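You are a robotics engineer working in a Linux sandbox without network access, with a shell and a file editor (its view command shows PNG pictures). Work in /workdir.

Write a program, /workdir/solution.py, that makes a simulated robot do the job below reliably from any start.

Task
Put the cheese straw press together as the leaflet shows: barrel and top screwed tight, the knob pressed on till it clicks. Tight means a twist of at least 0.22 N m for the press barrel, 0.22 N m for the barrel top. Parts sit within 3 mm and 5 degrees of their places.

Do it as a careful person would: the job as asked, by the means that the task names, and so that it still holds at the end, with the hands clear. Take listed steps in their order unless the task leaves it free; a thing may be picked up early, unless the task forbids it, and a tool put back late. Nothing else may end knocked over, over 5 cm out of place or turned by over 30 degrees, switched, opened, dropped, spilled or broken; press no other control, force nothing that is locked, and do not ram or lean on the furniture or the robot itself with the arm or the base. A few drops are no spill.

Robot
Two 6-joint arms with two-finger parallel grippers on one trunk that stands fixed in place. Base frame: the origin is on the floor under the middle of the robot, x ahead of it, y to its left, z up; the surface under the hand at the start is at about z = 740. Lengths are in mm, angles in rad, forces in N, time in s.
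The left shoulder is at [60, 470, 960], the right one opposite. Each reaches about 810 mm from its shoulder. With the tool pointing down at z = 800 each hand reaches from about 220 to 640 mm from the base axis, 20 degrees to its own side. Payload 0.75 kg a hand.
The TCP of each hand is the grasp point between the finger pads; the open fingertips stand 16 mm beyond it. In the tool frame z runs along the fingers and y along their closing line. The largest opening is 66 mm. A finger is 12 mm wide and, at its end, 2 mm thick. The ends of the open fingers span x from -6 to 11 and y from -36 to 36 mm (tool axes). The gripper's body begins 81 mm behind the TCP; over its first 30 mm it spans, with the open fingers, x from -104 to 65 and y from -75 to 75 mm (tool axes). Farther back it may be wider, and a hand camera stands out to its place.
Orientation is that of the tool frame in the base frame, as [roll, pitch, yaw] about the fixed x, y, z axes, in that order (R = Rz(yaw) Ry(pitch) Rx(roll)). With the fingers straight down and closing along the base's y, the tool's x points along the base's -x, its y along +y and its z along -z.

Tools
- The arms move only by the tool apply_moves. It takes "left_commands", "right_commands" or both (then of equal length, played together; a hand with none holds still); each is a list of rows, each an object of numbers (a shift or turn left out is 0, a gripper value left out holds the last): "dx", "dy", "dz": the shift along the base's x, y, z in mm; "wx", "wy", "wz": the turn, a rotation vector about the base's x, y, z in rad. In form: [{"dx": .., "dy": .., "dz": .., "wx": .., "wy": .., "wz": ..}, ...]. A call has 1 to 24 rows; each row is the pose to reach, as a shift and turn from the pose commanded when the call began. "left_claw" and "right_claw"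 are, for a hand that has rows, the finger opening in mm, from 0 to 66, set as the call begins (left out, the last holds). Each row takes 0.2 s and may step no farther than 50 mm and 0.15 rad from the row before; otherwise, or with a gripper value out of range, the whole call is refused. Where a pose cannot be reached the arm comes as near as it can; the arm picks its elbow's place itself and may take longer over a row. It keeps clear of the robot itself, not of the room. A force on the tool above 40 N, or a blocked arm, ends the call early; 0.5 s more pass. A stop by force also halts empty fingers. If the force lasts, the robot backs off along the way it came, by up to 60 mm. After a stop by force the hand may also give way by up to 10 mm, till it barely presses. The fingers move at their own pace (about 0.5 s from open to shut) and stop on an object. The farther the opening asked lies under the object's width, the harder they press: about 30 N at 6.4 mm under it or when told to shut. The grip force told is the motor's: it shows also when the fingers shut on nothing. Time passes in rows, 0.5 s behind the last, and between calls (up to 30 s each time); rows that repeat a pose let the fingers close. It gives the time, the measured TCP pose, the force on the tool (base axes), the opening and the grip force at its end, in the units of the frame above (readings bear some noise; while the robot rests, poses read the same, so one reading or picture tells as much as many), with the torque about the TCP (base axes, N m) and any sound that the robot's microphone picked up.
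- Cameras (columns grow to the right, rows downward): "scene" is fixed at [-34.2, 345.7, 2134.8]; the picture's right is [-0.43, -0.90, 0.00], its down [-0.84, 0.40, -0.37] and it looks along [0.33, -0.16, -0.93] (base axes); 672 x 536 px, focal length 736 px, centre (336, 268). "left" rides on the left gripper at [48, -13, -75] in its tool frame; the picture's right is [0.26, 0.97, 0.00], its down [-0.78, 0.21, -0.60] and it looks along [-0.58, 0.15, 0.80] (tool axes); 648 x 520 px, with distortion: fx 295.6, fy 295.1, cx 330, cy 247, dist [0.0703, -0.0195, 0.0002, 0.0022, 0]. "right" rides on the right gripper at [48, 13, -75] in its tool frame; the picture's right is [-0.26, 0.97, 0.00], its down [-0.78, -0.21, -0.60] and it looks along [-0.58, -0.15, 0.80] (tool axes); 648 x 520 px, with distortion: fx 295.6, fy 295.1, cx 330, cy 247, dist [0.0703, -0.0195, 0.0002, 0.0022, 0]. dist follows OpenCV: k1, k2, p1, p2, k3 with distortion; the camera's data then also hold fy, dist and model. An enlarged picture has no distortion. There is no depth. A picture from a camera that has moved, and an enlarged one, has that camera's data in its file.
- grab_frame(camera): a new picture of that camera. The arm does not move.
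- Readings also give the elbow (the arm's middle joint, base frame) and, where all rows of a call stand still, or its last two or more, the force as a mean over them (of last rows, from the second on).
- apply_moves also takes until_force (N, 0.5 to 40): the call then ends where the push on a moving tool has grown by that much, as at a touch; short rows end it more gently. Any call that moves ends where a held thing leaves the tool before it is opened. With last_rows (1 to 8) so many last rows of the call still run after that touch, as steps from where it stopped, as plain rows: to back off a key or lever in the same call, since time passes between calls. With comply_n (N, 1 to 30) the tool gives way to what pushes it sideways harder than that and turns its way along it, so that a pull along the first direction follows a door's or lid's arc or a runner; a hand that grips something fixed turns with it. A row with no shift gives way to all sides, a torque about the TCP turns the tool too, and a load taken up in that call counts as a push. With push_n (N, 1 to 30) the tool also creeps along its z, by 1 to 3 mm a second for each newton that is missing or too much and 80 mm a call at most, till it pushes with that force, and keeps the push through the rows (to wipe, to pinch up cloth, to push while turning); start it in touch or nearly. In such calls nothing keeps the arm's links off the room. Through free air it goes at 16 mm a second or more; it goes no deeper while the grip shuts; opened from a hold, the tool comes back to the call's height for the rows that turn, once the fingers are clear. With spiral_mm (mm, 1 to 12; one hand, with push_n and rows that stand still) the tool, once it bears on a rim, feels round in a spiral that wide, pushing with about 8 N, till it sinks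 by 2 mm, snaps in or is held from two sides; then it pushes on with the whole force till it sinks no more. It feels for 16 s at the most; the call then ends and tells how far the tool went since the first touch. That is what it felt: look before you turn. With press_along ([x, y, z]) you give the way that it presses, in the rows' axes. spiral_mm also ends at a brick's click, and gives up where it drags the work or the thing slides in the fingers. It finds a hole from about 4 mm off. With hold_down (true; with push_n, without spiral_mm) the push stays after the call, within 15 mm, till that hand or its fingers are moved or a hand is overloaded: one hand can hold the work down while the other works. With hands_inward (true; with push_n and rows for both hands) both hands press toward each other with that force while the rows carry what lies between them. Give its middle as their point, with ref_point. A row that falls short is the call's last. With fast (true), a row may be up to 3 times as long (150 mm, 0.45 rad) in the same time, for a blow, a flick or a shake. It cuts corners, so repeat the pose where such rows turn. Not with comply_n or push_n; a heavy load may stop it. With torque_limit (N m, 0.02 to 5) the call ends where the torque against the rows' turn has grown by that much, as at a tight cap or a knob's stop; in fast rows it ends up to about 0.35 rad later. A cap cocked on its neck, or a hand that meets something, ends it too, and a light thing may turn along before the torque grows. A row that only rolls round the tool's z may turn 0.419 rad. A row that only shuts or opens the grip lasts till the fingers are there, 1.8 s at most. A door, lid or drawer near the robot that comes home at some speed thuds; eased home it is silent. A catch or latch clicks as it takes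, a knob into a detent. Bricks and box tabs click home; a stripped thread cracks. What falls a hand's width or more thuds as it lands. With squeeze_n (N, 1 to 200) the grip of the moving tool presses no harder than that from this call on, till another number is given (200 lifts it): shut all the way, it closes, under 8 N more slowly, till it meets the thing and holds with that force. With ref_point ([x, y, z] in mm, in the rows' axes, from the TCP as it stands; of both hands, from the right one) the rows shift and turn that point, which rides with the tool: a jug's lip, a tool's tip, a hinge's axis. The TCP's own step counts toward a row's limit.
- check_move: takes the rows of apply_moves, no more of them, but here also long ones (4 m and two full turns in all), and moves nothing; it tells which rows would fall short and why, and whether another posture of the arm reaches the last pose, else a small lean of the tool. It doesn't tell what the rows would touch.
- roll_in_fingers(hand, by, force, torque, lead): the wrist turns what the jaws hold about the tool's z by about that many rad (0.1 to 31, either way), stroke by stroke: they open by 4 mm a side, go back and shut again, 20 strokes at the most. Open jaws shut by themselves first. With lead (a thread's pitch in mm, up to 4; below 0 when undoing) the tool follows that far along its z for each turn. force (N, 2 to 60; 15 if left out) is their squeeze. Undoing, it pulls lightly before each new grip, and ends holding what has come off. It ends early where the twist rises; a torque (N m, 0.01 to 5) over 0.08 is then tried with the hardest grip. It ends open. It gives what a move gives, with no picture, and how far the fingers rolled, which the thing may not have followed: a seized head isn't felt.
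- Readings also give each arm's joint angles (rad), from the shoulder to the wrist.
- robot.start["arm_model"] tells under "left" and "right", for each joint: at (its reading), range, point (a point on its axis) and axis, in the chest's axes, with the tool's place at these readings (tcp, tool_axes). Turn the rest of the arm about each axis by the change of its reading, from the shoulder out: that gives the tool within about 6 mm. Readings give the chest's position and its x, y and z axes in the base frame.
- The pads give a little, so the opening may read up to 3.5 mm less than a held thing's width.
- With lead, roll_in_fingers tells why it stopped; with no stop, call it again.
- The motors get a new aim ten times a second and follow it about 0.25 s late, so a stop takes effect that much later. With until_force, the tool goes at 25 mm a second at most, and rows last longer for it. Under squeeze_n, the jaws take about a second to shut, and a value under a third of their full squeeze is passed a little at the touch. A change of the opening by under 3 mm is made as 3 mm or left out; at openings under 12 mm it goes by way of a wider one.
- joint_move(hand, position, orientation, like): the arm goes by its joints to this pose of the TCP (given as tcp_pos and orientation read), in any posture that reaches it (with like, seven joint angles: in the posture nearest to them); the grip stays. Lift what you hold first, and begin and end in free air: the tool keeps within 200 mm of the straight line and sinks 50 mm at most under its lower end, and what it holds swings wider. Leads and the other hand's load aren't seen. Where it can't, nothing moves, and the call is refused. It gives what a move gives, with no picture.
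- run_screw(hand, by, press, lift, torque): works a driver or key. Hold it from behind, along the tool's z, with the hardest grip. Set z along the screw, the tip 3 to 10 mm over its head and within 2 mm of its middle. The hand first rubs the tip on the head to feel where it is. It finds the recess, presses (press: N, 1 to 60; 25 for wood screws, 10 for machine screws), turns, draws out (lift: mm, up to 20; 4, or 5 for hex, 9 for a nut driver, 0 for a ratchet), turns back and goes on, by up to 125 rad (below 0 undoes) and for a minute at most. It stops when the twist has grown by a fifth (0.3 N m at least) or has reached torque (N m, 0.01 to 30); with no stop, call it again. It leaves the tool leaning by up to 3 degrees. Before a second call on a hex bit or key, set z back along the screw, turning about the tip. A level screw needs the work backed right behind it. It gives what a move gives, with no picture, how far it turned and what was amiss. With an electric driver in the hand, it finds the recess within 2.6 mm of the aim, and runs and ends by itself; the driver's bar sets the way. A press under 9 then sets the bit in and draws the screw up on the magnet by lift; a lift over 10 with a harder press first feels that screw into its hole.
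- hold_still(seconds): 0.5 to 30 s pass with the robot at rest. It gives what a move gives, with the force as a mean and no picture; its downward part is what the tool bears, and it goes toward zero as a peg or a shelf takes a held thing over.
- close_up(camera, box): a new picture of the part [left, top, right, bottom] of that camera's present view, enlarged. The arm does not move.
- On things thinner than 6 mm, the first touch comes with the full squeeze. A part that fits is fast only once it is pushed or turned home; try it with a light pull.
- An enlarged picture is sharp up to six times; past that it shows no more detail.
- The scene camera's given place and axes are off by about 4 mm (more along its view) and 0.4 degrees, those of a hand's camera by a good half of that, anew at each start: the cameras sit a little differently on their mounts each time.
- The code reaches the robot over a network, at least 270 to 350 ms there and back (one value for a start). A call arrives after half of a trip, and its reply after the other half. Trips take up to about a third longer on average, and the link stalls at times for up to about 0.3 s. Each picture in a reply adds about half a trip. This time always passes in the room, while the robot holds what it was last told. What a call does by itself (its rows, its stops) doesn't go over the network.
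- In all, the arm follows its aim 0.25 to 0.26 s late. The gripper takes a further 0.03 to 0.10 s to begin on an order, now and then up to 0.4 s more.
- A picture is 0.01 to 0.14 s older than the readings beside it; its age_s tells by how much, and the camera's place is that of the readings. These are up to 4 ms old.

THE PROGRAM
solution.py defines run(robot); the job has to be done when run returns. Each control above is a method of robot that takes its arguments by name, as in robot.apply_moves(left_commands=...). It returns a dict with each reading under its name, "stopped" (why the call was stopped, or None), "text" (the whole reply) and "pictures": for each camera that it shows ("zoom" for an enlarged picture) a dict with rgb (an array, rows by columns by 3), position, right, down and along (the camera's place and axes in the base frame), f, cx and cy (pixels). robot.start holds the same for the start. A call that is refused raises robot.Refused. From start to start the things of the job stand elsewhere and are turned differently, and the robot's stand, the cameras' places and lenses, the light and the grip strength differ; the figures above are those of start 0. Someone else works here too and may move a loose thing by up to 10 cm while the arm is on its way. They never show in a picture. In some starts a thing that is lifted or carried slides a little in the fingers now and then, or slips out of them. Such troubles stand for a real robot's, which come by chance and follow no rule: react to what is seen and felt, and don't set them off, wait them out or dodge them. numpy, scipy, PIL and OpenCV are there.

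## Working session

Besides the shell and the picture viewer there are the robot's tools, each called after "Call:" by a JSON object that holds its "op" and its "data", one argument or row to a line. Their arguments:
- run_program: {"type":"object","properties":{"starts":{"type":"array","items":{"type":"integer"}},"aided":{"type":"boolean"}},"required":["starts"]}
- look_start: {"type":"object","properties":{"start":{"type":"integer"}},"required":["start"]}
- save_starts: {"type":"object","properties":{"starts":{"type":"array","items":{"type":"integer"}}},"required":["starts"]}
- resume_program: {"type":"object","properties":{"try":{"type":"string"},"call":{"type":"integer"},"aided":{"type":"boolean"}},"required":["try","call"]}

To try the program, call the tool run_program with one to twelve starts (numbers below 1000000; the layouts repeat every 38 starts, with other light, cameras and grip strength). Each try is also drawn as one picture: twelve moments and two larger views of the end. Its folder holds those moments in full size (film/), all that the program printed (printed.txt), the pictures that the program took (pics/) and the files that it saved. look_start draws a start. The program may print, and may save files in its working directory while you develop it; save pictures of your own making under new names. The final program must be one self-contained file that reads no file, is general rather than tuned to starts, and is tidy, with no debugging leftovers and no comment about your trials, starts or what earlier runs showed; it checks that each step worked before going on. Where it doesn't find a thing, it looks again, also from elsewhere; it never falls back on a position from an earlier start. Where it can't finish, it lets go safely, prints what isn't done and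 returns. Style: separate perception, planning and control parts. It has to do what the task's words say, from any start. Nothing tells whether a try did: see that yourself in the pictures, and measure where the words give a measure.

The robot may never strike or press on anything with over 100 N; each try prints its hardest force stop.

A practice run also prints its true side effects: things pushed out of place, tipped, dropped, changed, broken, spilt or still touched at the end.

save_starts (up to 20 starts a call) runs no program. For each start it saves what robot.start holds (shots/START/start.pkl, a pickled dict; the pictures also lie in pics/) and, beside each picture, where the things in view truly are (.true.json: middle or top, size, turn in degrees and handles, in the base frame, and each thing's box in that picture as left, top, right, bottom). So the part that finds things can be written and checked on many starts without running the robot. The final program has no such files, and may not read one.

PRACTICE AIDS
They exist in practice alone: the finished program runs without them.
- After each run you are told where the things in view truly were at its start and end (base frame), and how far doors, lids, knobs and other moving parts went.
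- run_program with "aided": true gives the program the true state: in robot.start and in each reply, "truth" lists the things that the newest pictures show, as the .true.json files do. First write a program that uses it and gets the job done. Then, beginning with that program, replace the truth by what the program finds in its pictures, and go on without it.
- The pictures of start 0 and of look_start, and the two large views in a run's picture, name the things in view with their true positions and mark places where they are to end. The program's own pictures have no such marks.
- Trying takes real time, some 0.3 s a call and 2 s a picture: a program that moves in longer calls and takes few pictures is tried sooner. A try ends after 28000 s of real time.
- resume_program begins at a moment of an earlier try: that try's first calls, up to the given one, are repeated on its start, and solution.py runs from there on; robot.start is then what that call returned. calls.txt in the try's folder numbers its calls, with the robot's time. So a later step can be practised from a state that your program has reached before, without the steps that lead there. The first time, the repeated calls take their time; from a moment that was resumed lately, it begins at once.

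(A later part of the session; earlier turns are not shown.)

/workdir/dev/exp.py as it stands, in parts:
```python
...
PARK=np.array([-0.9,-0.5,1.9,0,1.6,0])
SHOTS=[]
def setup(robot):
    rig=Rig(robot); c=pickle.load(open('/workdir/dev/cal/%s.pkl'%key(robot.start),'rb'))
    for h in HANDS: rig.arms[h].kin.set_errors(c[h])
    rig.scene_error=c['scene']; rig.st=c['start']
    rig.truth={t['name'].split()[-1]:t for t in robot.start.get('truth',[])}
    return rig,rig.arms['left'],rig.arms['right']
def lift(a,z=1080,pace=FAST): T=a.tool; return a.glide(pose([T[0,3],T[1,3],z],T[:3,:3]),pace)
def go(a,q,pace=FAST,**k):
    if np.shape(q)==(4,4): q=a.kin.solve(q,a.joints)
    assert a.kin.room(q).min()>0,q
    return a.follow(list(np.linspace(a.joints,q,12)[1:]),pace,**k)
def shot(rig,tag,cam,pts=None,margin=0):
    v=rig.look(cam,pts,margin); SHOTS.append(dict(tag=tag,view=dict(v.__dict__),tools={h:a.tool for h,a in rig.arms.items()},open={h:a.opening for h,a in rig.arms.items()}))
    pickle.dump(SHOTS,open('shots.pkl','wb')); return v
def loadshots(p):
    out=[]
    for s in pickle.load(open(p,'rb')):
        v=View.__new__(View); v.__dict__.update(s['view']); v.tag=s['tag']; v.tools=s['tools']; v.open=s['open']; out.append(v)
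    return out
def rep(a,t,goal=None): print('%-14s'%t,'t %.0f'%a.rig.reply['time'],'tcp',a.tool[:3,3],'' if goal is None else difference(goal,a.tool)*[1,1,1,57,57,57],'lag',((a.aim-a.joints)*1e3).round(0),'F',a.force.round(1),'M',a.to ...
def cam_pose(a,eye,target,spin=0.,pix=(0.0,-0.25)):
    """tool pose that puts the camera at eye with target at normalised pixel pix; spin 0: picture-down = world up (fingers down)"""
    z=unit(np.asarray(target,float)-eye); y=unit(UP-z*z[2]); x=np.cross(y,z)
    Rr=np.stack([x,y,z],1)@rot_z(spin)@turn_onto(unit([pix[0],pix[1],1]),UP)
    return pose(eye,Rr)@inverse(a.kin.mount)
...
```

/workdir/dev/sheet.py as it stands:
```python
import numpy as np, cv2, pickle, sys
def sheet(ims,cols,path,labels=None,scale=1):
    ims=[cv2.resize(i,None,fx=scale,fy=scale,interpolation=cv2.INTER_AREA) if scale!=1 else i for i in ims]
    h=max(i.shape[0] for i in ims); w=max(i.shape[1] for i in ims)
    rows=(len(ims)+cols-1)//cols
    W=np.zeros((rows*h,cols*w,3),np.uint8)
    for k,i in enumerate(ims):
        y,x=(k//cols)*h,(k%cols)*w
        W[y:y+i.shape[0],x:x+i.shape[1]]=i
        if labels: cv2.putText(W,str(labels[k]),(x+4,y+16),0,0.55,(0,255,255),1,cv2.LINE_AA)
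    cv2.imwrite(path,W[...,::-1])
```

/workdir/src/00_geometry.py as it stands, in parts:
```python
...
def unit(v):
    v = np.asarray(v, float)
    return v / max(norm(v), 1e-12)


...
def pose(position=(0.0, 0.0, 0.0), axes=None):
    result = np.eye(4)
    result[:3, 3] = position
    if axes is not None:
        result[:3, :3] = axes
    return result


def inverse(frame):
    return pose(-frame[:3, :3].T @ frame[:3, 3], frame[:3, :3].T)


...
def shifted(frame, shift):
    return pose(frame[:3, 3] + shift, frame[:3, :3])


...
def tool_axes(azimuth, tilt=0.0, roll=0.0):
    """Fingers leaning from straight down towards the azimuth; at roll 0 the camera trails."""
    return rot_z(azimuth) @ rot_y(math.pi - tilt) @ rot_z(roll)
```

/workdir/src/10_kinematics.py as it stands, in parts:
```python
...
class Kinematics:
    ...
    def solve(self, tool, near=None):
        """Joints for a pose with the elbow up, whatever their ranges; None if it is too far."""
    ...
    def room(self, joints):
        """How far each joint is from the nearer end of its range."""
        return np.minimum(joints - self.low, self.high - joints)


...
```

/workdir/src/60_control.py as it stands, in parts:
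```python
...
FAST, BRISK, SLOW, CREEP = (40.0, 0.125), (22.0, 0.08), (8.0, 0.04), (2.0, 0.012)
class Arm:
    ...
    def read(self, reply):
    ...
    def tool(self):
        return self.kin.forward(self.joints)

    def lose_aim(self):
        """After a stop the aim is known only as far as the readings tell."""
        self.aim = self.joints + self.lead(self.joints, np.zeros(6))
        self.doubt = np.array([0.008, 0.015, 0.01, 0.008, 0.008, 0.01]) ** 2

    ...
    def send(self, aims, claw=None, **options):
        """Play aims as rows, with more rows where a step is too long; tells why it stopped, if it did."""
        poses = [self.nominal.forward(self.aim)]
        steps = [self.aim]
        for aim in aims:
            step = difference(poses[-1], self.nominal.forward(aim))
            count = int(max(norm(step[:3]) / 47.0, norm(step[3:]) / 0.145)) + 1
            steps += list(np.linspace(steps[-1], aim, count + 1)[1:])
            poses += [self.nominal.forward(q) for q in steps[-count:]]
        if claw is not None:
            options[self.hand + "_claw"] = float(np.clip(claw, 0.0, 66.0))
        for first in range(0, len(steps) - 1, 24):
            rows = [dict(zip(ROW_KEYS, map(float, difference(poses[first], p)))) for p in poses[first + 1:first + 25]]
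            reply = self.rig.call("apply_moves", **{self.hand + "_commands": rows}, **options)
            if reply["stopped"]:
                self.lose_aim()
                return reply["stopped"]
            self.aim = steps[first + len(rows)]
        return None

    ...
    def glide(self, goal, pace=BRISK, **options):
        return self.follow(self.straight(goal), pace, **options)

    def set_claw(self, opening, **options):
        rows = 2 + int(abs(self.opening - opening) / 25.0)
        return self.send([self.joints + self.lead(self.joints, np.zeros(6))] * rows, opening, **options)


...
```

```bash
cd /workdir; cat dev/load.py dev/exp.py dev/cal3.py; cat solution.py
```

```text
import sys,pickle,glob,time
sys.path.insert(0,'/workdir/dev')
for _f in sorted(glob.glob('/workdir/src/*.py')): exec(compile(open(_f).read(),_f,'exec'))
from sheet import sheet as mksheet
np.set_printoptions(precision=2,suppress=True,linewidth=200)
def undist(pic):
    if 'dist' not in pic: return pic
    K=np.array([[pic['f'],0,pic['cx']-.5],[0,pic['fy'],pic['cy']-.5],[0,0,1]]); N=K.copy(); N[1,1]=N[0,0]
    p=dict(pic); p['rgb']=cv2.undistort(pic['rgb'],K,pic['dist'],None,N); return p
def oldview(l,S):
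    h=l['cam']
    if h=='scene': return View(l['pic'],h)
    return View(undist(l['pic']),h,Kinematics(S,h),np.array(l['read'][h][h+'_joint angles'])[Kinematics.REAL_JOINTS])
def errors_of(k):
    a=inverse(k.read_stand)@k.stand; b=inverse(k.read_mount)@k.mount
    return np.r_[k.offset,a[:3,3],rotation_vector(a),b[:3,3],rotation_vector(b)]
def startof(s): return pickle.load(open(f'/workdir/shots/{s}/start.pkl','rb'))
"""Experiment base: src + cached calibration + logging."""
import sys; sys.path.insert(0,'/workdir/dev')
from load import *
import os
np.set_printoptions(precision=2,suppress=True,linewidth=220)
def key(S): return '%.1f_%.1f'%(S['left_tcp_pos'][0],S['pictures']['scene']['position'][0])
PARK=np.array([-0.9,-0.5,1.9,0,1.6,0])
SHOTS=[]
def setup(robot):
    rig=Rig(robot); c=pickle.load(open('/workdir/dev/cal/%s.pkl'%key(robot.start),'rb'))
    for h in HANDS: rig.arms[h].kin.set_errors(c[h])
    rig.scene_error=c['scene']; rig.st=c['start']
    rig.truth={t['name'].split()[-1]:t for t in robot.start.get('truth',[])}
    return rig,rig.arms['left'],rig.arms['right']
def lift(a,z=1080,pace=FAST): T=a.tool; return a.glide(pose([T[0,3],T[1,3],z],T[:3,:3]),pace)
def go(a,q,pace=FAST,**k):
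    if np.shape(q)==(4,4): q=a.kin.solve(q,a.joints)
    assert a.kin.room(q).min()>0,q
    return a.follow(list(np.linspace(a.joints,q,12)[1:]),pace,**k)
def shot(rig,tag,cam,pts=None,margin=0):
    v=rig.look(cam,pts,margin); SHOTS.append(dict(tag=tag,view=dict(v.__dict__),tools={h:a.tool for h,a in rig.arms.items()},open={h:a.opening for h,a in rig.arms.items()}))
    pickle.dump(SHOTS,open('shots.pkl','wb')); return v
def loadshots(p):
    out=[]
    for s in pickle.load(open(p,'rb')):
        v=View.__new__(View); v.__dict__.update(s['view']); v.tag=s['tag']; v.tools=s['tools']; v.open=s['open']; out.append(v)
    return out
def rep(a,t,goal=None): print('%-14s'%t,'t %.0f'%a.rig.reply['time'],'tcp',a.tool[:3,3],'' if goal is None else difference(goal,a.tool)*[1,1,1,57,57,57],'lag',((a.aim-a.joints)*1e3).round(0),'F',a.force.round(1),'M',a.torque,'open',a.opening,a.grip,a.rig.reply.get('stopped') or '',[l for l in a.rig.reply['text'].split('\n') if not l.startswith(('left_','right_','time','chest','left joints','right joints'))] or '')
def cam_pose(a,eye,target,spin=0.,pix=(0.0,-0.25)):
    """tool pose that puts the camera at eye with target at normalised pixel pix; spin 0: picture-down = world up (fingers down)"""
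    z=unit(np.asarray(target,float)-eye); y=unit(UP-z*z[2]); x=np.cross(y,z)
    Rr=np.stack([x,y,z],1)@rot_z(spin)@turn_onto(unit([pix[0],pix[1],1]),UP)
    return pose(eye,Rr)@inverse(a.kin.mount)
def ortho(v,O,ex,ey,xr,yr,res,step=10,gamma=1.0,lab=2):
    X,Y=np.meshgrid(np.arange(xr[0],xr[1],1/res),np.arange(yr[1],yr[0],-1/res))
    im=sample(v.rgb,v.project(O+X[...,None]*ex+Y[...,None]*ey),cv2.BORDER_CONSTANT)
    im=(255*(im/255.)**gamma).astype(np.uint8); g=im.copy()
    for x in range(int(np.ceil(xr[0]/step))*step,int(xr[1])+1,step):
        u=int(round((x-xr[0])*res)); cv2.line(g,(u,0),(u,9999),(0,255,255) if x%(5*step) else (255,0,255),1)
    for y in range(int(np.ceil(yr[0]/step))*step,int(yr[1])+1,step):
        u=int(round((yr[1]-y)*res)); cv2.line(g,(0,u),(9999,u),(0,255,255) if y%(5*step) else (255,0,255),1)
    im=cv2.addWeighted(im,.7,g,.3,0)
    for x in range(int(np.ceil(xr[0]/step/lab))*step*lab,int(xr[1])+1,step*lab): cv2.putText(im,str(x),(int((x-xr[0])*res)-8,12),0,.35,(255,0,0))
    for y in range(int(np.ceil(yr[0]/step/lab))*step*lab,int(yr[1])+1,step*lab): cv2.putText(im,str(y),(0,int((yr[1]-y)*res)+4),0,.35,(255,0,0))
    return im
from load import *
import os
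os.makedirs('/workdir/dev/cal',exist_ok=True)
U=np.array([57.3]*6+[1,1,1,57.3,57.3,57.3]*2)
for st in (18,5,0):
    L=pickle.load(open(f'/workdir/runs/005_start{st}/log.pkl','rb')); S=startof(st)
    V=[oldview(l,S) for l in L]; kins={h:Kinematics(S,h) for h in HANDS}
    sh=guess_leaflet(V[0]); M=match_print(V[1],V[2:],sh)
    se,page,mis,slack=calibrate(V[1],M,kins,sh); print('misfit',mis,'slack',np.median(abs(slack),0)*1.48*[1,1,1,57,57,57],np.flatnonzero(np.sum((slack/VIEW_SPREAD)**2,1)>30))
    for v in V[:2]: v.frame=v.read_frame@se
    page=centre_leaflet(page,[m[0] for m in M]+V[:1])
    print('scene',se[:3,3],np.degrees(rotation_vector(se)),'page',page[:3,3])
    for h in HANDS: print(h,errors_of(kins[h])*U,V[10 if h=='left' else 60].drift[:3,3])
    pickle.dump(dict({h:errors_of(kins[h]) for h in HANDS},scene=se,page=page,start=st),open('/workdir/dev/cal/%s.pkl'%('%.1f_%.1f'%(S['left_tcp_pos'][0],S['pictures']['scene']['position'][0])),'wb'))
    rng=np.random.default_rng(0)
    for rep in range(3):
        sub=[m for h in HANDS for m in [[m for m in M if m[0].camera==h][i] for i in rng.choice(sum(m[0].camera==h for m in M),9,replace=False)]]
        k2={h:Kinematics(S,h) for h in HANDS}; t=time.time(); calibrate(V[1],sub,k2,sh)
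        for h in HANDS:
            q=kins[h].solve(pose([430,150 if h=='left' else -150,780],tool_axes(0)))
            print('   ',h,difference(kins[h].forward(q),k2[h].forward(q))*[1,1,1,57,57,57],k2[h].mount[:3,3]-kins[h].mount[:3,3],round(time.time()-t,1))
import sys; sys.path.insert(0,'/workdir/dev')
from exp import *
def run(robot):
    rig,L,R=setup(robot)
    lift(R); go(R,PARK); lift(L)
    tr=rig.truth
    if rig.st==0:
        # table friction of the ring
        P=np.array([461,154,0.]); ax=tool_axes(-0.67)
        for z in (950,830): T=pose(P+[0,0,z],ax); (go if z>900 else Arm.glide)(L,T); rep(L,'above',T)
        T=pose(P+[0,0,800],ax); L.glide(T,SLOW); rep(L,'above',T); shot(rig,'ring','left',P+[0,0,760],50)
        T=pose(P+[0,0,768],ax); L.glide(T,SLOW); rep(L,'down',T); shot(rig,'ring','left',P+[0,0,760],50)
        L.set_claw(0); rep(L,'grip')
        for f in (5,15,25,32):
            q=L.joints.copy(); base=q+L.lead(q,np.array([0,1,1,0,0,0]))+L.strain(q,[0,0,-f]); L.send([base]*4); rep(L,'push %d'%f)
            for a in (0.02,0.04,0.06,0.08,0.12,0.16,0.1,0.06,0.0): L.send([base+np.eye(6)[5]*a]*3); rep(L,'  twist %.2f'%a)
        L.set_claw(66); lift(L,900)
    else:
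        # gripper portraits: right camera looks at the left gripper
        C=np.array([400,120,1060.]); eye=np.array([400,-230,1080.])
        T=cam_pose(R,eye,C); print(R.kin.solve(T)); go(R,T)
        for roll in (-2.3,-np.pi/2,-np.pi/4,0,np.pi/4,np.pi/2,np.pi):
            T=pose(C-[0,0,90],tool_axes(-np.pi/2,0,roll)); q=L.kin.solve(T)
            if L.kin.room(q).min()<0: continue
            go(L,q); rep(L,'roll',T); shot(rig,'roll %.2f'%roll,'right',C+[0,0,20],150)
            if abs(roll)<.1 or abs(roll-np.pi/2)<.1:
                for o in (66,30,0):
                    L.set_claw(o); shot(rig,'fingers %.2f %d'%(roll,o),'right',L.tool[:3,3]+[0,0,35],60)
                    if abs(roll)<.1: shot(rig,'own %d'%o,'left')
                L.set_claw(66)
        shot(rig,'own','right'); shot(rig,'scene','scene')
```

View /workdir/start0/pics/000_scene.png

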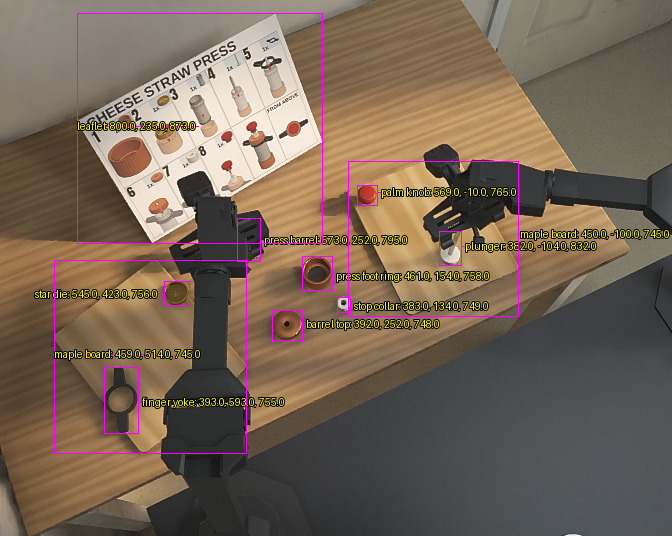

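```bash
cd /workdir; cat shots/0/pics/*scene.true.json | head -c 3500; echo; ls shots/0 shots/0/pics; cat dev/sheet.py; ls runs/004_start18 runs/004_start18/pics | head -80; cat runs/005_start0/solution.py 2>/dev/null | head -60
```

```text
{"time_s": 0.0, "things": [{"name": "press foot ring", "centre": [461.0, 154.0, 758.0], "size": [59.0, 59.0, 36.0], "yaw": -87.0, "tilt": 0, "foot_top_z": [740.0, 776.0], "box": [302, 256, 332, 290]}, {"name": "star die", "centre": [545.0, 423.0, 756.0], "size": [48.0, 48.0, 12.0], "yaw": -83.0, "tilt": 0, "foot_top_z": [750.0, 762.0], "box": [164, 281, 189, 305]}, {"name": "plunger", "centre": [382.0, -104.0, 832.0], "size": [40.0, 40.0, 164.0], "yaw": -62.0, "tilt": 0, "foot_top_z": [750.0, 914.0], "box": [439, 231, 461, 265]}, {"name": "finger yoke", "centre": [393.0, 593.0, 755.0], "size": [124.0, 60.0, 10.0], "yaw": 165.0, "tilt": 0, "foot_top_z": [750.0, 760.0], "box": [104, 367, 138, 433]}, {"name": "stop collar", "centre": [383.0, 134.0, 749.0], "size": [26.0, 25.0, 18.0], "yaw": -165.0, "tilt": 0, "foot_top_z": [740.0, 758.0], "box": [337, 297, 350, 312]}, {"name": "press barrel", "centre": [573.0, 252.0, 795.0], "size": [55.0, 55.0, 110.0], "yaw": -56.0, "tilt": 0, "foot_top_z": [740.0, 850.0], "box": [237, 218, 260, 261]}, {"name": "barrel top", "centre": [392.0, 252.0, 748.0], "size": [58.0, 58.0, 17.0], "yaw": 139.0, "tilt": 0, "foot_top_z": [740.0, 757.0], "box": [272, 310, 302, 341]}, {"name": "palm knob", "centre": [569.0, -10.0, 765.0], "size": [40.0, 40.0, 30.0], "yaw": -165.0, "tilt": 0, "foot_top_z": [750.0, 780.0], "box": [357, 185, 377, 205]}, {"name": "maple board", "centre": [450.0, -100.0, 745.0], "size": [250.0, 300.0, 10.0], "yaw": -92.0, "tilt": 0, "foot_top_z": [740.0, 750.0], "box": [348, 161, 518, 316]},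 {"name": "maple board", "centre": [459.0, 514.0, 745.0], "size": [250.0, 300.0, 10.0], "yaw": -74.0, "tilt": 0, "foot_top_z": [740.0, 750.0], "box": [54, 260, 246, 453]}, {"name": "leaflet", "centre": [800.0, 235.0, 873.0], "size": [420.0, 193.0, 265.0], "yaw": -81.0, "tilt": 0, "foot_top_z": [740.0, 1005.0], "box": [77, 13, 322, 243]}]}
shots/0:
pics
start.pkl

shots/0/pics:
000_left.json
000_left.png
000_left.true.json
000_right.json
000_right.png
000_right.true.json
000_scene.json
000_scene.png
000_scene.true.json
import numpy as np, cv2, pickle, sys
def sheet(ims,cols,path,labels=None,scale=1):
    ims=[cv2.resize(i,None,fx=scale,fy=scale,interpolation=cv2.INTER_AREA) if scale!=1 else i for i in ims]
    h=max(i.shape[0] for i in ims); w=max(i.shape[1] for i in ims)
    rows=(len(ims)+cols-1)//cols
    W=np.zeros((rows*h,cols*w,3),np.uint8)
    for k,i in enumerate(ims):
        y,x=(k//cols)*h,(k%cols)*w
        W[y:y+i.shape[0],x:x+i.shape[1]]=i
        if labels: cv2.putText(W,str(labels[k]),(x+4,y+16),0,0.55,(0,255,255),1,cv2.LINE_AA)
    cv2.imwrite(path,W[...,::-1])
runs/004_start18:
calls.txt
film
film.png
log.pkl
pics
printed.txt
solution.py

runs/004_start18/pics:
000_left.json
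000_left.png
000_right.json
000_right.png
000_scene.json
000_scene.png
005_scene.json
005_scene.png
006_zoom.json
006_zoom.png
007_zoom.json
007_zoom.png
008_zoom.json
008_zoom.png
009_zoom.json
009_zoom.png
010_zoom.json
010_zoom.png
011_zoom.json
011_zoom.png
012_zoom.json
012_zoom.png
013_zoom.json
013_zoom.png
014_zoom.json
014_zoom.png
020_left.json
020_left.png
021_zoom.json
021_zoom.png
023_left.json
023_left.png
024_zoom.json
024_zoom.png
027_left.json
027_left.png
028_zoom.json
028_zoom.png
036_left.json
036_left.png
037_zoom.json
037_zoom.png
039_left.json
039_left.png
040_zoom.json
040_zoom.png
043_left.json
043_left.png
044_zoom.json
044_zoom.png
052_right.json
052_right.png
053_zoom.json
053_zoom.png
055_right.json
055_right.png
056_zoom.json
056_zoom.png
059_right.json
059_right.png
060_zoom.json
060_zoom.png
068_left.json
068_left.png
069_zoom.json
069_zoom.png
071_left.json
071_left.png
072_zoom.json
072_zoom.png
import sys; sys.path.insert(0,'/workdir/dev')
from lib0 import *
def run(robot):
    t0=time.time(); print('t0',t0)
    L=Arm(robot,'left'); Rr=Arm(robot,'right'); arms=(L,Rr)
    T=truth(robot.start); rng=np.random.default_rng(1)
    sc=robot.start['pictures']['scene']
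    park={'left':np.array([-0.9,-0.5,1.9,0,1.6,0]),'right':np.array([-0.9,-0.5,1.9,0,1.6,0])}
    for A in arms:
        A.line([A.p[0],A.p[1],1080]); jmove(A,park[A.hand]); print(A.p)
    shot(robot,'scene',tag='scene',arms=arms)
    lf=np.array(T['leaflet']['centre'])
    c=proj(sc,lf); h=230*sc['f']/((lf-sc['position'])@sc['along'])
    shot(robot,'scene',[max(0,c[0]-h*1.25),max(0,c[1]-h),min(671,c[0]+h*1.25),min(535,c[1]+h)],tag='leaflet',arms=arms)
    for A in arms:
        al=np.array([-0.58,0.15 if A is L else -0.15,0.8]); n=0
        while n<30:
            p=np.array([rng.uniform(300,600),rng.uniform(-100,600) if A is L else rng.uniform(-350,150),rng.uniform(960,1080)])
            if p[0]>lf[0]-170: continue
            R=tool(rng.uniform(-np.pi,np.pi),rng.uniform(0,1.1),rng.uniform(-np.pi,np.pi))
            q=ik(A.hand,p,R)
            if q is None or q[4]<0.4 or abs(q[3])>1.5 or abs(q[5])>2.6: continue
            cp=p+R@[48,0,-75]; d=lf-cp; dn=np.linalg.norm(d)
            if (R@al)@d/dn<0.88 or dn>560: continue
            dl=R.T@d/dn
            jmove(A,q); n+=1
            shot(robot,A.hand,tag='cal',arms=arms)
            if n%5==0:
                jmove(A,q+rng.choice([-1,1],6)*0.06); jmove(A,q); shot(robot,A.hand,tag='cal2',arms=arms)
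        jmove(A,park[A.hand])
    save(); print('t1',time.time())
```

```bash
cd /workdir; ls pics; cat > /tmp/a.py <<'E'
import sys; sys.path.insert(0,'/workdir/dev')
from load import *
L=pickle.load(open('/workdir/runs/004_start18/log.pkl','rb'))
for i,l in enumerate(L): print(i,l['tag'],l['cam'],l['pic']['rgb'].shape,round(l['pic']['f']))
E
python /tmp/a.py
```

```text
a.png
b.png
c.png
d.png
leaf.png
scenes0.png
scenes1.png
tex.png
0 scene scene (536, 672, 3) 651
1 scene press foot ring scene (536, 672, 3) 3870
2 scene star die scene (536, 672, 3) 3875
3 scene plunger scene (536, 672, 3) 3870
4 scene finger yoke scene (536, 672, 3) 3875
5 scene stop collar scene (536, 672, 3) 3875
6 scene press barrel scene (536, 672, 3) 3875
7 scene barrel top scene (536, 672, 3) 3875
8 scene palm knob scene (536, 672, 3) 3870
9 scene leaflet scene (536, 672, 3) 1026
10 press foot ring left (520, 648, 3) 296
11 press foot ring zoom left (520, 648, 3) 838
12 press foot ring left (520, 648, 3) 296
13 press foot ring zoom left (520, 648, 3) 716
14 press foot ring left (520, 648, 3) 296
15 press foot ring zoom left (520, 648, 3) 846
16 star die left (520, 648, 3) 296
17 star die zoom left (520, 648, 3) 943
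18 star die left (520, 648, 3) 296
19 star die zoom left (520, 648, 3) 839
20 star die left (520, 648, 3) 296
21 star die zoom left (520, 648, 3) 966
22 plunger right (520, 648, 3) 296
23 plunger zoom right (520, 648, 3) 550
24 plunger right (520, 648, 3) 296
25 plunger zoom right (520, 648, 3) 488
26 plunger right (520, 648, 3) 296
27 plunger zoom right (520, 648, 3) 549
28 finger yoke left (520, 648, 3) 296
29 finger yoke zoom left (520, 648, 3) 440
30 finger yoke left (520, 648, 3) 296
31 finger yoke zoom left (520, 648, 3) 383
32 finger yoke left (520, 648, 3) 296
33 finger yoke zoom left (520, 648, 3) 457
34 stop collar left (520, 648, 3) 296
35 stop collar zoom left (520, 648, 3) 1637
36 stop collar left (520, 648, 3) 296
37 stop collar zoom left (520, 648, 3) 1476
38 stop collar left (520, 648, 3) 296
39 stop collar zoom left (520, 648, 3) 1658
40 press barrel left (520, 648, 3) 296
41 press barrel zoom left (520, 648, 3) 645
42 press barrel left (520, 648, 3) 296
43 press barrel zoom left (520, 648, 3) 558
44 press barrel left (520, 648, 3) 296
45 press barrel zoom left (520, 648, 3) 644
46 barrel top left (520, 648, 3) 296
47 barrel top zoom left (520, 648, 3) 1002
48 barrel top left (520, 648, 3) 296
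49 barrel top zoom left (520, 648, 3) 929
50 barrel top left (520, 648, 3) 296
51 barrel top zoom left (520, 648, 3) 1028
52 palm knob right (520, 648, 3) 296
53 palm knob zoom right (520, 648, 3) 1362
54 palm knob right (520, 648, 3) 296
55 palm knob zoom right (520, 648, 3) 1288
56 palm knob right (520, 648, 3) 296
57 palm knob zoom right (520, 648, 3) 1391
```

```bash
cd /workdir; cat > /tmp/a.py <<'E'
import sys; sys.path.insert(0,'/workdir/dev')
from load import *
L=pickle.load(open('/workdir/runs/004_start18/log.pkl','rb'))
idx=[11,13,17,19,23,25,29,31,35,37,41,43,47,49,53,55]
mksheet([L[i]['pic']['rgb'] for i in idx],4,'/workdir/pics/a.png',[L[i]['tag'] for i in idx],0.72)
E
python /tmp/a.py
```

```text
(no output)
```

View /workdir/pics/a.png

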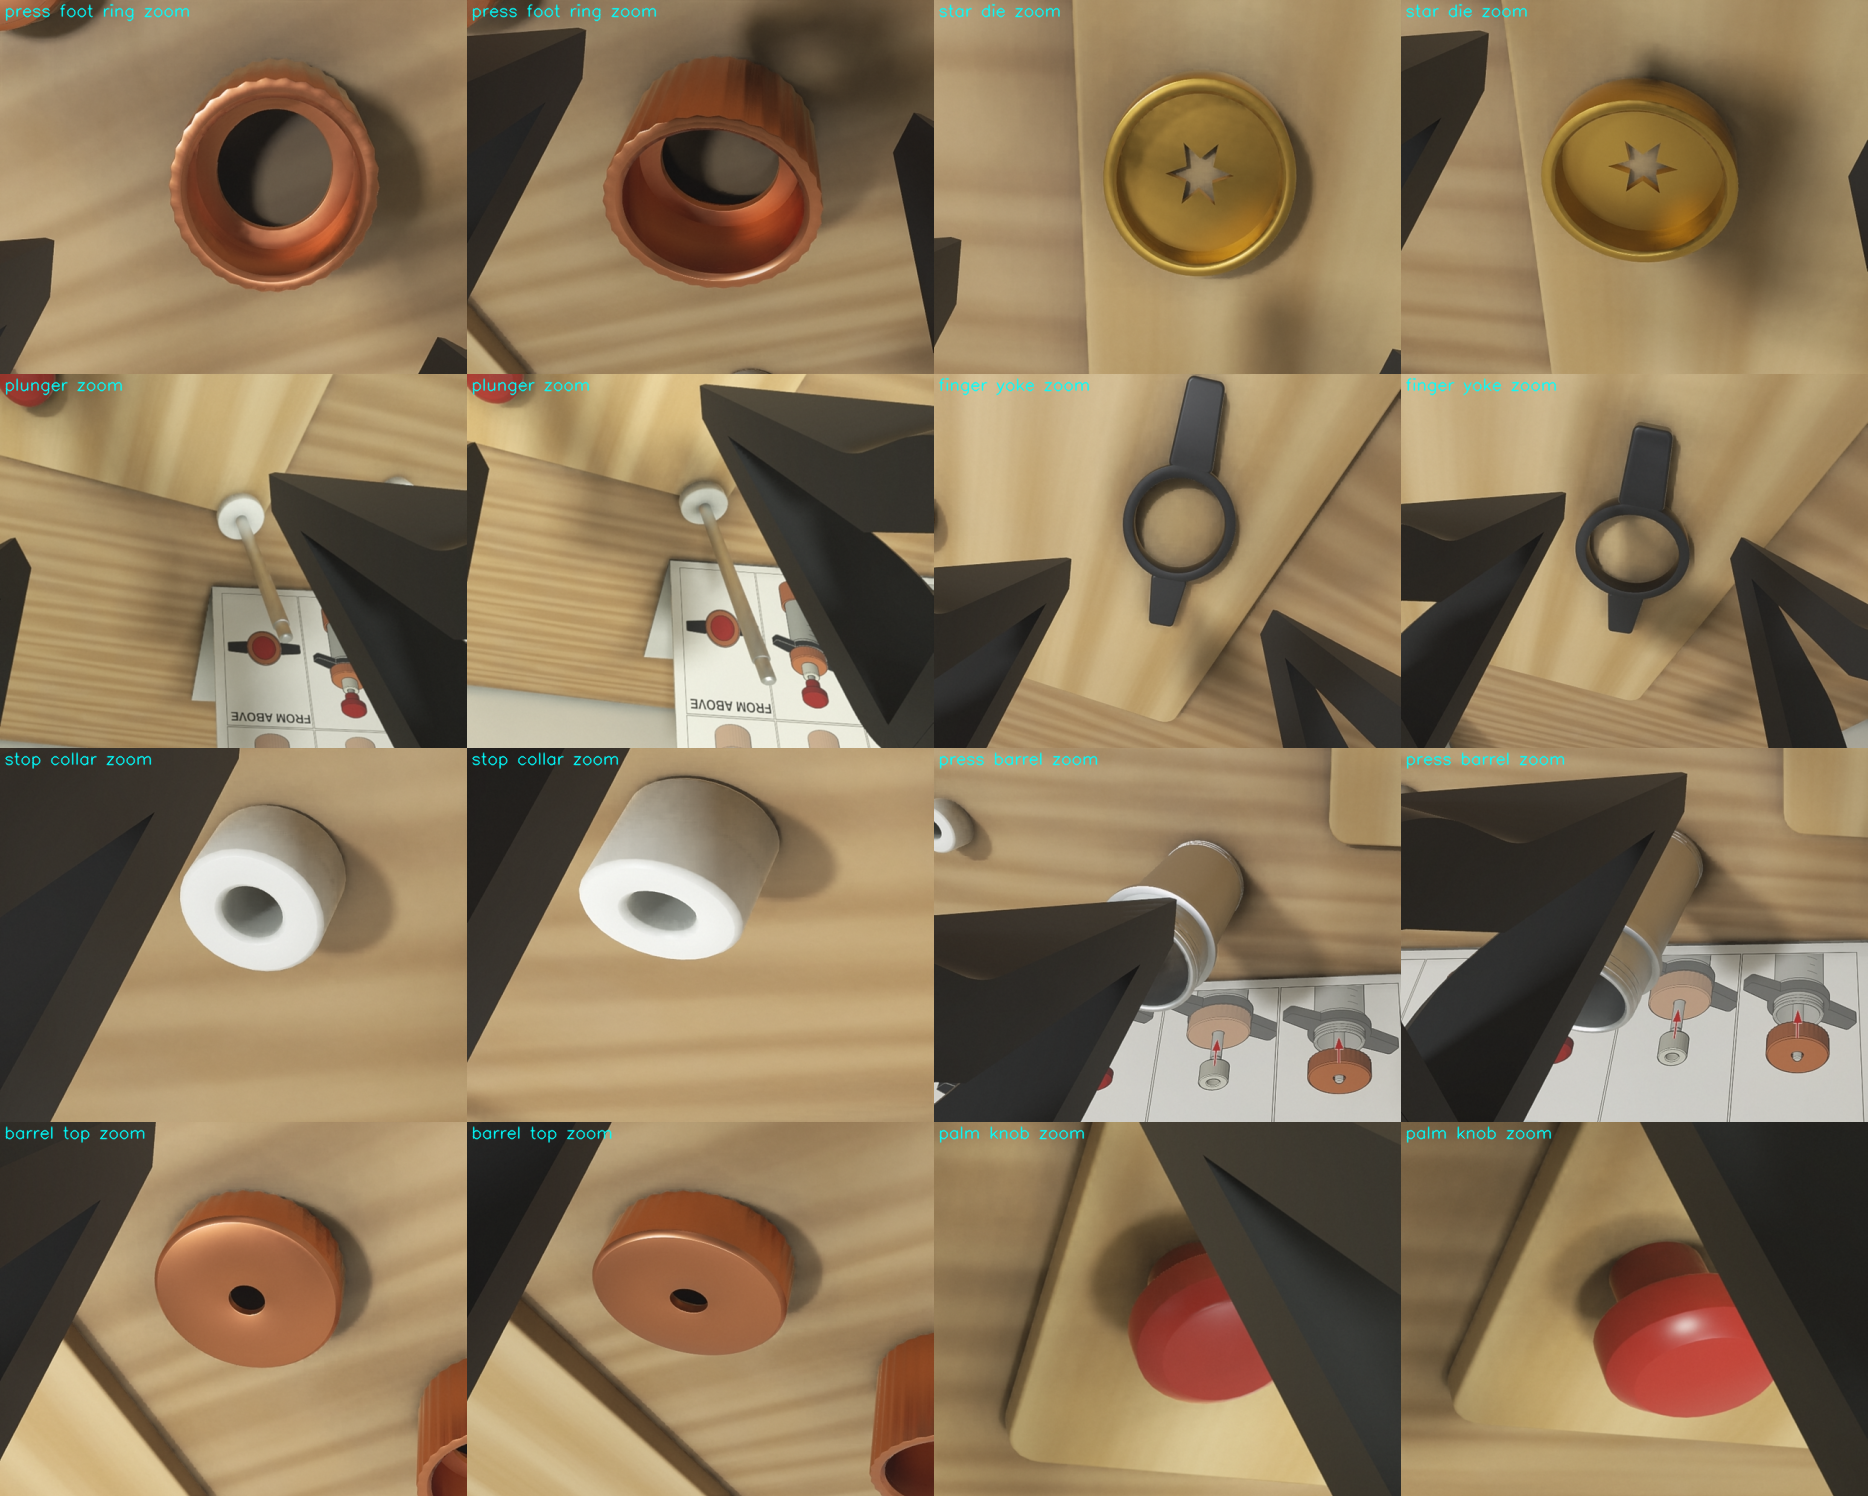

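View /workdir/pics/leaf.png

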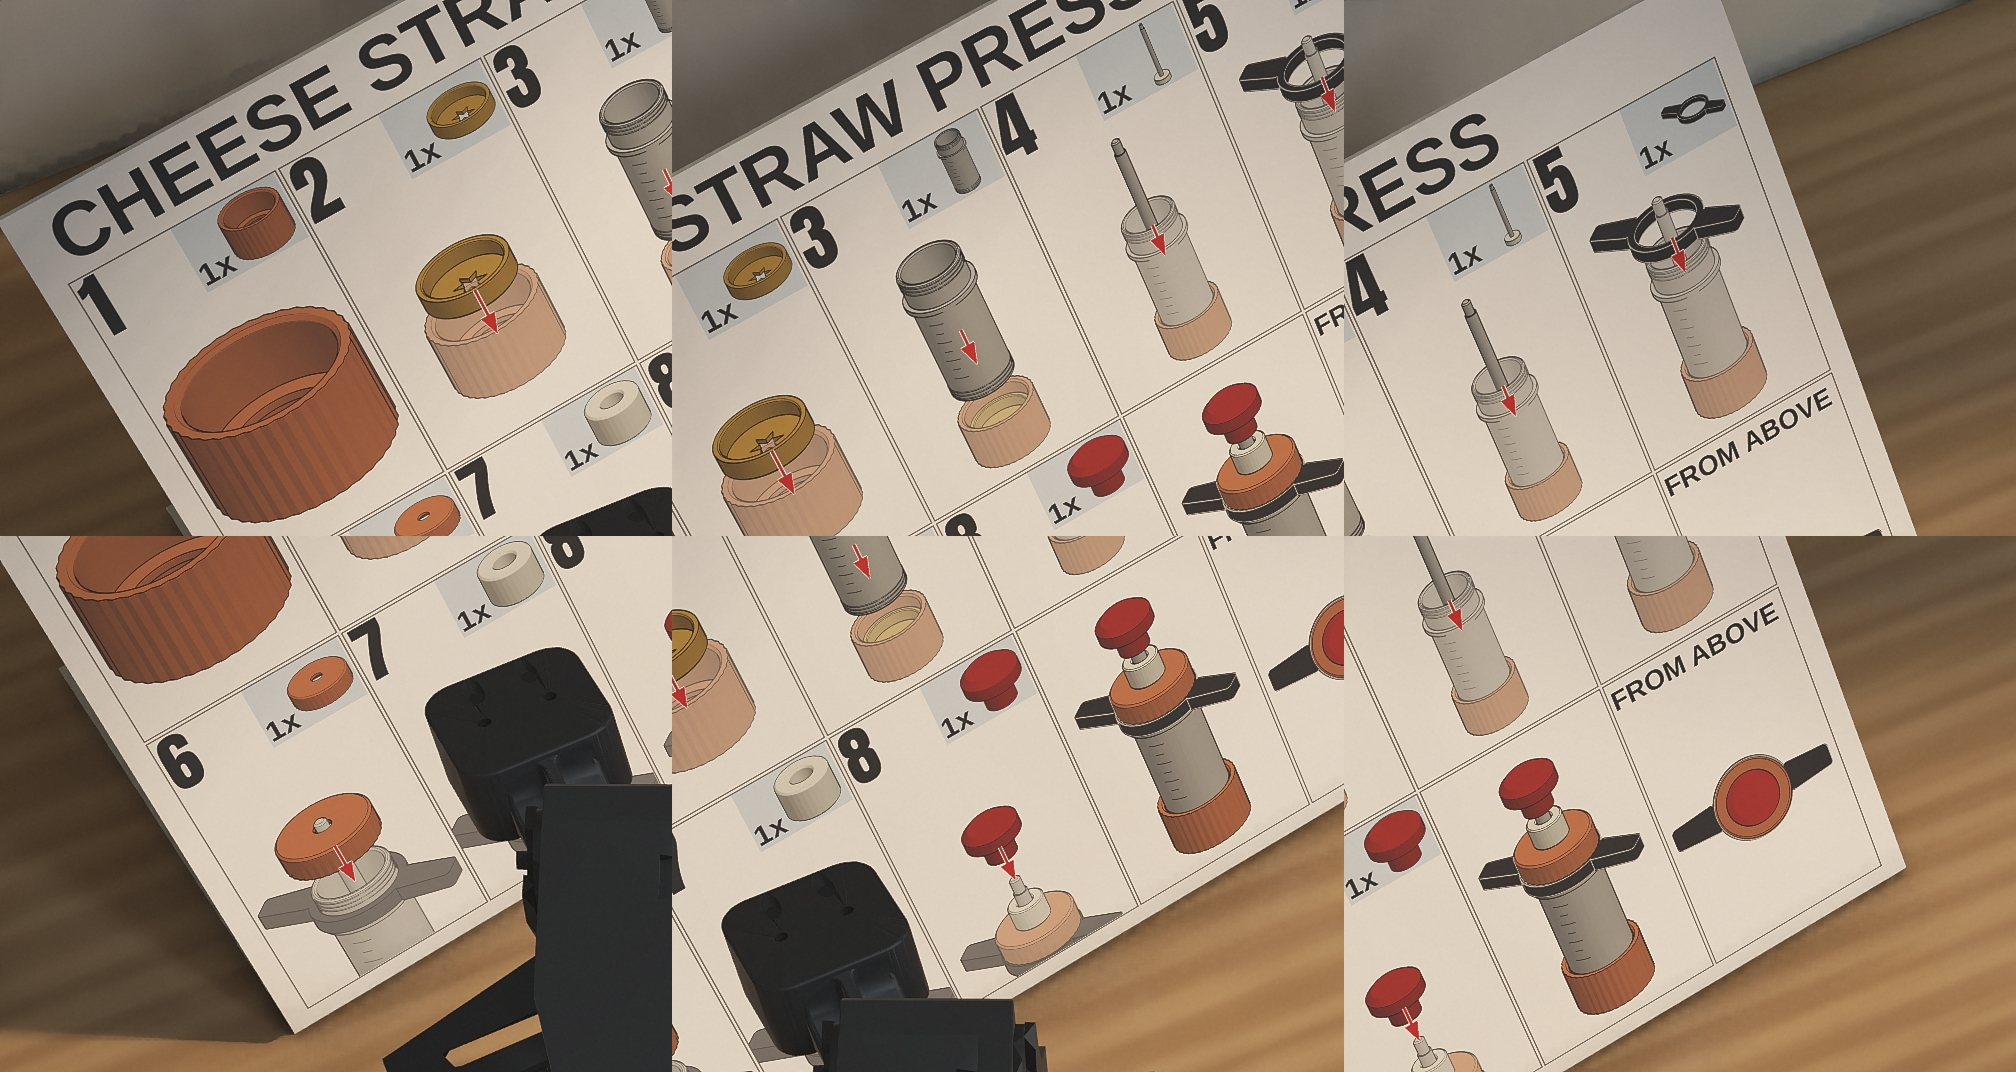

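```bash
cd /workdir; python - <<'E'
import re
p='src/60_control.py'; s=open(p).read()
s=s.replace('''            if reply["stopped"]:
                self.lose_aim()
''','''            if reply["stopped"]:
                self.lose_aim()
                if "now the measured one" in reply["text"]:
                    self.aim = self.joints.copy()
''')
open(p,'w').write(s)
E
cat > solution.py <<'E'
import sys; sys.path.insert(0,'/workdir/dev')
from exp import *
def down_axes(a,P,roll=0.):
    d=P-a.kin.shoulder; return tool_axes(math.atan2(d[1],d[0]),0,roll)
def run(robot):
    rig,L,R=setup(robot)
    lift(R); go(R,PARK); lift(L)
    tr=rig.truth
    C=np.array([400,120,1000.])
    jobs=[(L,'ring',12),(L,'die',5),(L,'barrel',12),(L,'top',7),(L,'collar',7),(L,'yoke',5),(R,'knob',8),(R,'plunger',45)]
    last=None
    for A,name,depth in jobs:
        B=R if A is L else L
        t=tr[name]; P=np.array(t['centre']); top=t['foot_top_z'][1]
        if A is not last:
            if last is not None: lift(B); go(B,PARK); go(A,PARK)
            eye=C+[0,-300 if A is L else 300,0]
            go(B,cam_pose(B,eye,C)); last=A
        ax=down_axes(A,P)
        if name=='yoke':
            az=math.radians(t['yaw']); 
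            if math.cos(az)<0: az-=math.pi
            ax=tool_axes(az)
        G=pose([P[0],P[1],top-depth+16],ax)
        A.set_claw(min(66,t['size'][1]+14))
        go(A,pose([P[0],P[1],1000],ax)); A.glide(shifted(G,[0,0,30]),FAST); rep(A,name+' above',shifted(G,[0,0,30]))
        shot(rig,name+' pre',A.hand,P,50)
        A.glide(G,SLOW); rep(A,'down',G)
        G=A.tool
        A.set_claw(0); A.set_claw(0); rep(A,'grip',G)
        hold=inverse(A.tool)@pose(P)
        A.glide(pose([P[0],P[1],1000+top-740],ax),BRISK); rep(A,'lifted')
        shot(rig,name+' own',A.hand)
        az=-np.pi/2 if A is L else np.pi/2
        for tilt,roll in ((0,0),(0,np.pi/2),(0.6,0),(1.2,0)):
            axs=tool_axes(az,tilt,roll); T=pose(C-axs@hold[:3,3],axs)
            q=A.kin.solve(T,A.joints)
            if q is None or A.kin.room(q).min()<0 or q[4]<0.15: print('skip',tilt,q); continue
            go(A,q); c=(A.tool@hold)[:3,3]
            shot(rig,'%s %.1f %.1f'%(name,tilt,roll),B.hand,c,max(t['size'])/2+6); SHOTS[-1]['part']=A.tool@hold
            if t['size'][2]>100 and tilt==0:
                for s in (-1,1): shot(rig,'%s end %d'%(name,s),B.hand,c+[0,0,s*(t['size'][2]/2-15)],32); SHOTS[-1]['part']=A.tool@hold
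        go(A,pose([P[0],P[1],1000+top-740],ax)); A.glide(shifted(G,[0,0,30]),FAST); A.glide(G,SLOW); rep(A,'back',G)
        A.set_claw(min(66,t['size'][1]+14)); A.glide(shifted(G,[0,0,50]),BRISK); lift(A,1000)
    shot(rig,'scene','scene')
E
```

```text
(no output)
```

Call:
{"op": "run_program", "data": {
  "starts": [0],
  "aided": true
}}

```text
start 0: the program crashed; ended at 118 s after 52 calls; force stops 0; side effects: none; picture: runs/011_start0/film.png
truly, at the start (base frame, mm): press foot ring middle [461.0, 154.0, 758.0], turned -87.0 degrees; star die middle [545.0, 423.0, 756.0], turned -83.0 degrees; plunger middle [382.0, -104.0, 832.0], turned -62.0 degrees; finger yoke middle [393.0, 593.0, 755.0], turned 165.0 degrees; stop collar middle [383.0, 134.0, 749.0], turned -165.0 degrees; press barrel middle [573.0, 252.0, 795.0], turned -56.0 degrees; barrel top middle [392.0, 252.0, 748.0], turned 139.0 degrees; palm knob middle [569.0, -10.0, 765.0], turned -165.0 degrees; maple board middle [450.0, -100.0, 745.0], turned -92.0 degrees; maple board middle [459.0, 514.0, 745.0], turned -74.0 degrees; leaflet middle [800.0, 235.0, 873.0], turned -81.0 degrees
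truly, at the end (base frame, mm): press foot ring middle [461.0, 156.0, 758.0], turned -87.0 degrees; star die middle [546.0, 423.0, 756.0], turned -83.0 degrees; plunger middle [382.0, -104.0, 832.0], turned -62.0 degrees; finger yoke middle [393.0, 593.0, 755.0], turned 165.0 degrees; stop collar middle [383.0, 134.0, 749.0], turned -165.0 degrees; press barrel middle [573.0, 252.0, 795.0], turned -56.0 degrees; barrel top middle [392.0, 252.0, 748.0], turned 139.0 degrees; palm knob middle [569.0, -10.0, 765.0], turned -165.0 degrees; maple board middle [450.0, -100.0, 745.0], turned -92.0 degrees; maple board middle [459.0, 514.0, 745.0], turned -74.0 degrees; leaflet middle [800.0, 235.0, 873.0], turned -81.0 degrees
ring above     t 23 tcp [459.91 154.7  809.34] [-1.09  0.7  -0.66  0.09  0.14 -0.6 ] lag [ 2. -3. -0. -0. -2.  5.] F [-0.2  0.   1.6] M [ 0.   -0.03  0.03] open 66.0 0.0  
down           t 26 tcp [460.38 154.44 779.99] [-0.62  0.44 -0.01  0.17  0.25 -0.44] lag [ 0. -4.  2. -0. -5. 10.] F [ 0.4 -0.   1.9] M [ 0.01  0.1  -0.06] open 66.0 0.0  
grip           t 29 tcp [460.61 154.41 780.28] [ 0.23 -0.03  0.28 -0.   -0.01  0.12] lag [  0. -26.  -4.   0.   1.  -0.] F [-0.5  0.   0.2] M [-0.04 -0.07 -0.01] open 58.0 30.4  
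lifted         t 33 tcp [ 462.27  154.59 1036.12]  lag [-1. -6. -8.  1.  3.  1.] F [-6.6  5.  -4.1] M [-0.06 -0.08  0.02] open 58.0 29.9  
back           t 60 tcp [459.7  154.51 779.97] [-0.68  0.07 -0.02  0.11  0.08  0.17] lag [-1. -4. -1.  1. -2. -0.] F [-1.1  0.8  3.2] M [ 0.    0.03 -0.01] open 58.0 29.8  
die above      t 72 tcp [544.98 424.66 802.17] [-0.02  1.66 -0.83 -0.12 -0.19  0.15] lag [ 0. -4.  1.  0. -2. -2.] F [ 0.9 -0.3  1.4] M [-0.02  0.11  0.  ] open 62.0 0.1  
down           t 75 tcp [543.64 423.53 772.32] [-1.36  0.53 -0.68  0.07  0.34  0.14] lag [ 4. -4.  1. -1. -5.  2.] F [-1.   0.3  1.8] M [0.01 0.08 0.03] open 62.0 0.1  
grip           t 78 tcp [543.07 423.07 772.58] [-0.57 -0.46  0.26 -0.12  0.2   0.05] lag [  0. -25.  -5.   0.   2.   0.] F [ 1.8 -0.2 -0.2] M [ 0.05 -0.1   0.  ] open 46.1 30.0  
lifted         t 82 tcp [ 545.43  424.35 1023.15]  lag [ -1.  -4. -12.  -2.   6.  -1.] F [-5.9  0.4 -2.7] M [-0.02 -0.06  0.  ] open 46.1 29.7  
back           t 110 tcp [543.9  422.35 772.5 ] [ 0.26 -1.18  0.18 -0.04  0.09  0.14] lag [-2. -4. -7. -1. -4.  0.] F [-5.1  0.8  0.9] M [ 0.01  0.15 -0.04] open 46.1 29.6  
Traceback (most recent call last):
  File "solution.py", line 26, in run
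    go(A,pose([P[0],P[1],1000],ax)); A.glide(shifted(G,[0,0,30]),FAST); rep(A,name+' above',shifted(G,[0,0,30]))
    ~~^^^^^^^^^^^^^^^^^^^^^^^^^^^^^
  File "/workdir/dev/exp.py", line 18, in go
    assert a.kin.room(q).min()>0,q
           ~~~~~~~~~~^^^
  File "/workdir/src/10_kinematics.py", line 89, in room
    return np.minimum(joints - self.low, self.high - joints)
                      ~~~~~~~^~~~~~~~~~
TypeError: unsupported operand type(s) for -: 'NoneType' and 'float'
```

```bash
cd /workdir; python - <<'E'
s=open('solution.py').read()
s=s.replace("(L,'ring',12),(L,'die',5),","")
s=s.replace("go(A,pose([P[0],P[1],1000],ax)); A.glide(shifted(G,[0,0,30]),FAST)","go(A,high(A,P,1000,ax)); A.glide(shifted(G,[0,0,60])); A.glide(shifted(G,[0,0,30]),FAST)")
s=s.replace("A.glide(pose([P[0],P[1],1000+top-740],ax),BRISK)","A.glide(shifted(G,[0,0,40])); A.glide(high(A,P,950+top-740,ax),BRISK)")
s=s.replace("go(A,pose([P[0],P[1],1000+top-740],ax));","go(A,high(A,P,950+top-740,ax)); A.glide(shifted(G,[0,0,60]));")
s=s.replace("lift(A,1000)","A.glide(high(A,P,1000,ax))")
s=s.replace("def run(","""def high(a,P,z,ax):
    p=np.array([P[0],P[1],z]); d=unit((a.kin.shoulder-p)*[1,1,0])
    while a.kin.solve(pose(p-d*12,ax)) is None: p=p+d*5
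    return pose(p,ax)
def run(""")
open('solution.py','w').write(s)
E
cat > /tmp/a.py <<'E'
import sys; sys.path.insert(0,'/workdir/dev')
from exp import *
V=loadshots(sys.argv[1])
V=[v for v in V if any(v.tag.startswith(n) for n in sys.argv[2:])]
mksheet([v.rgb for v in V],4,'/workdir/pics/a.png',[v.tag for v in V],0.75)
E
python /tmp/a.py runs/011_start0/shots.pkl ring die
```

```text
(no output)
```

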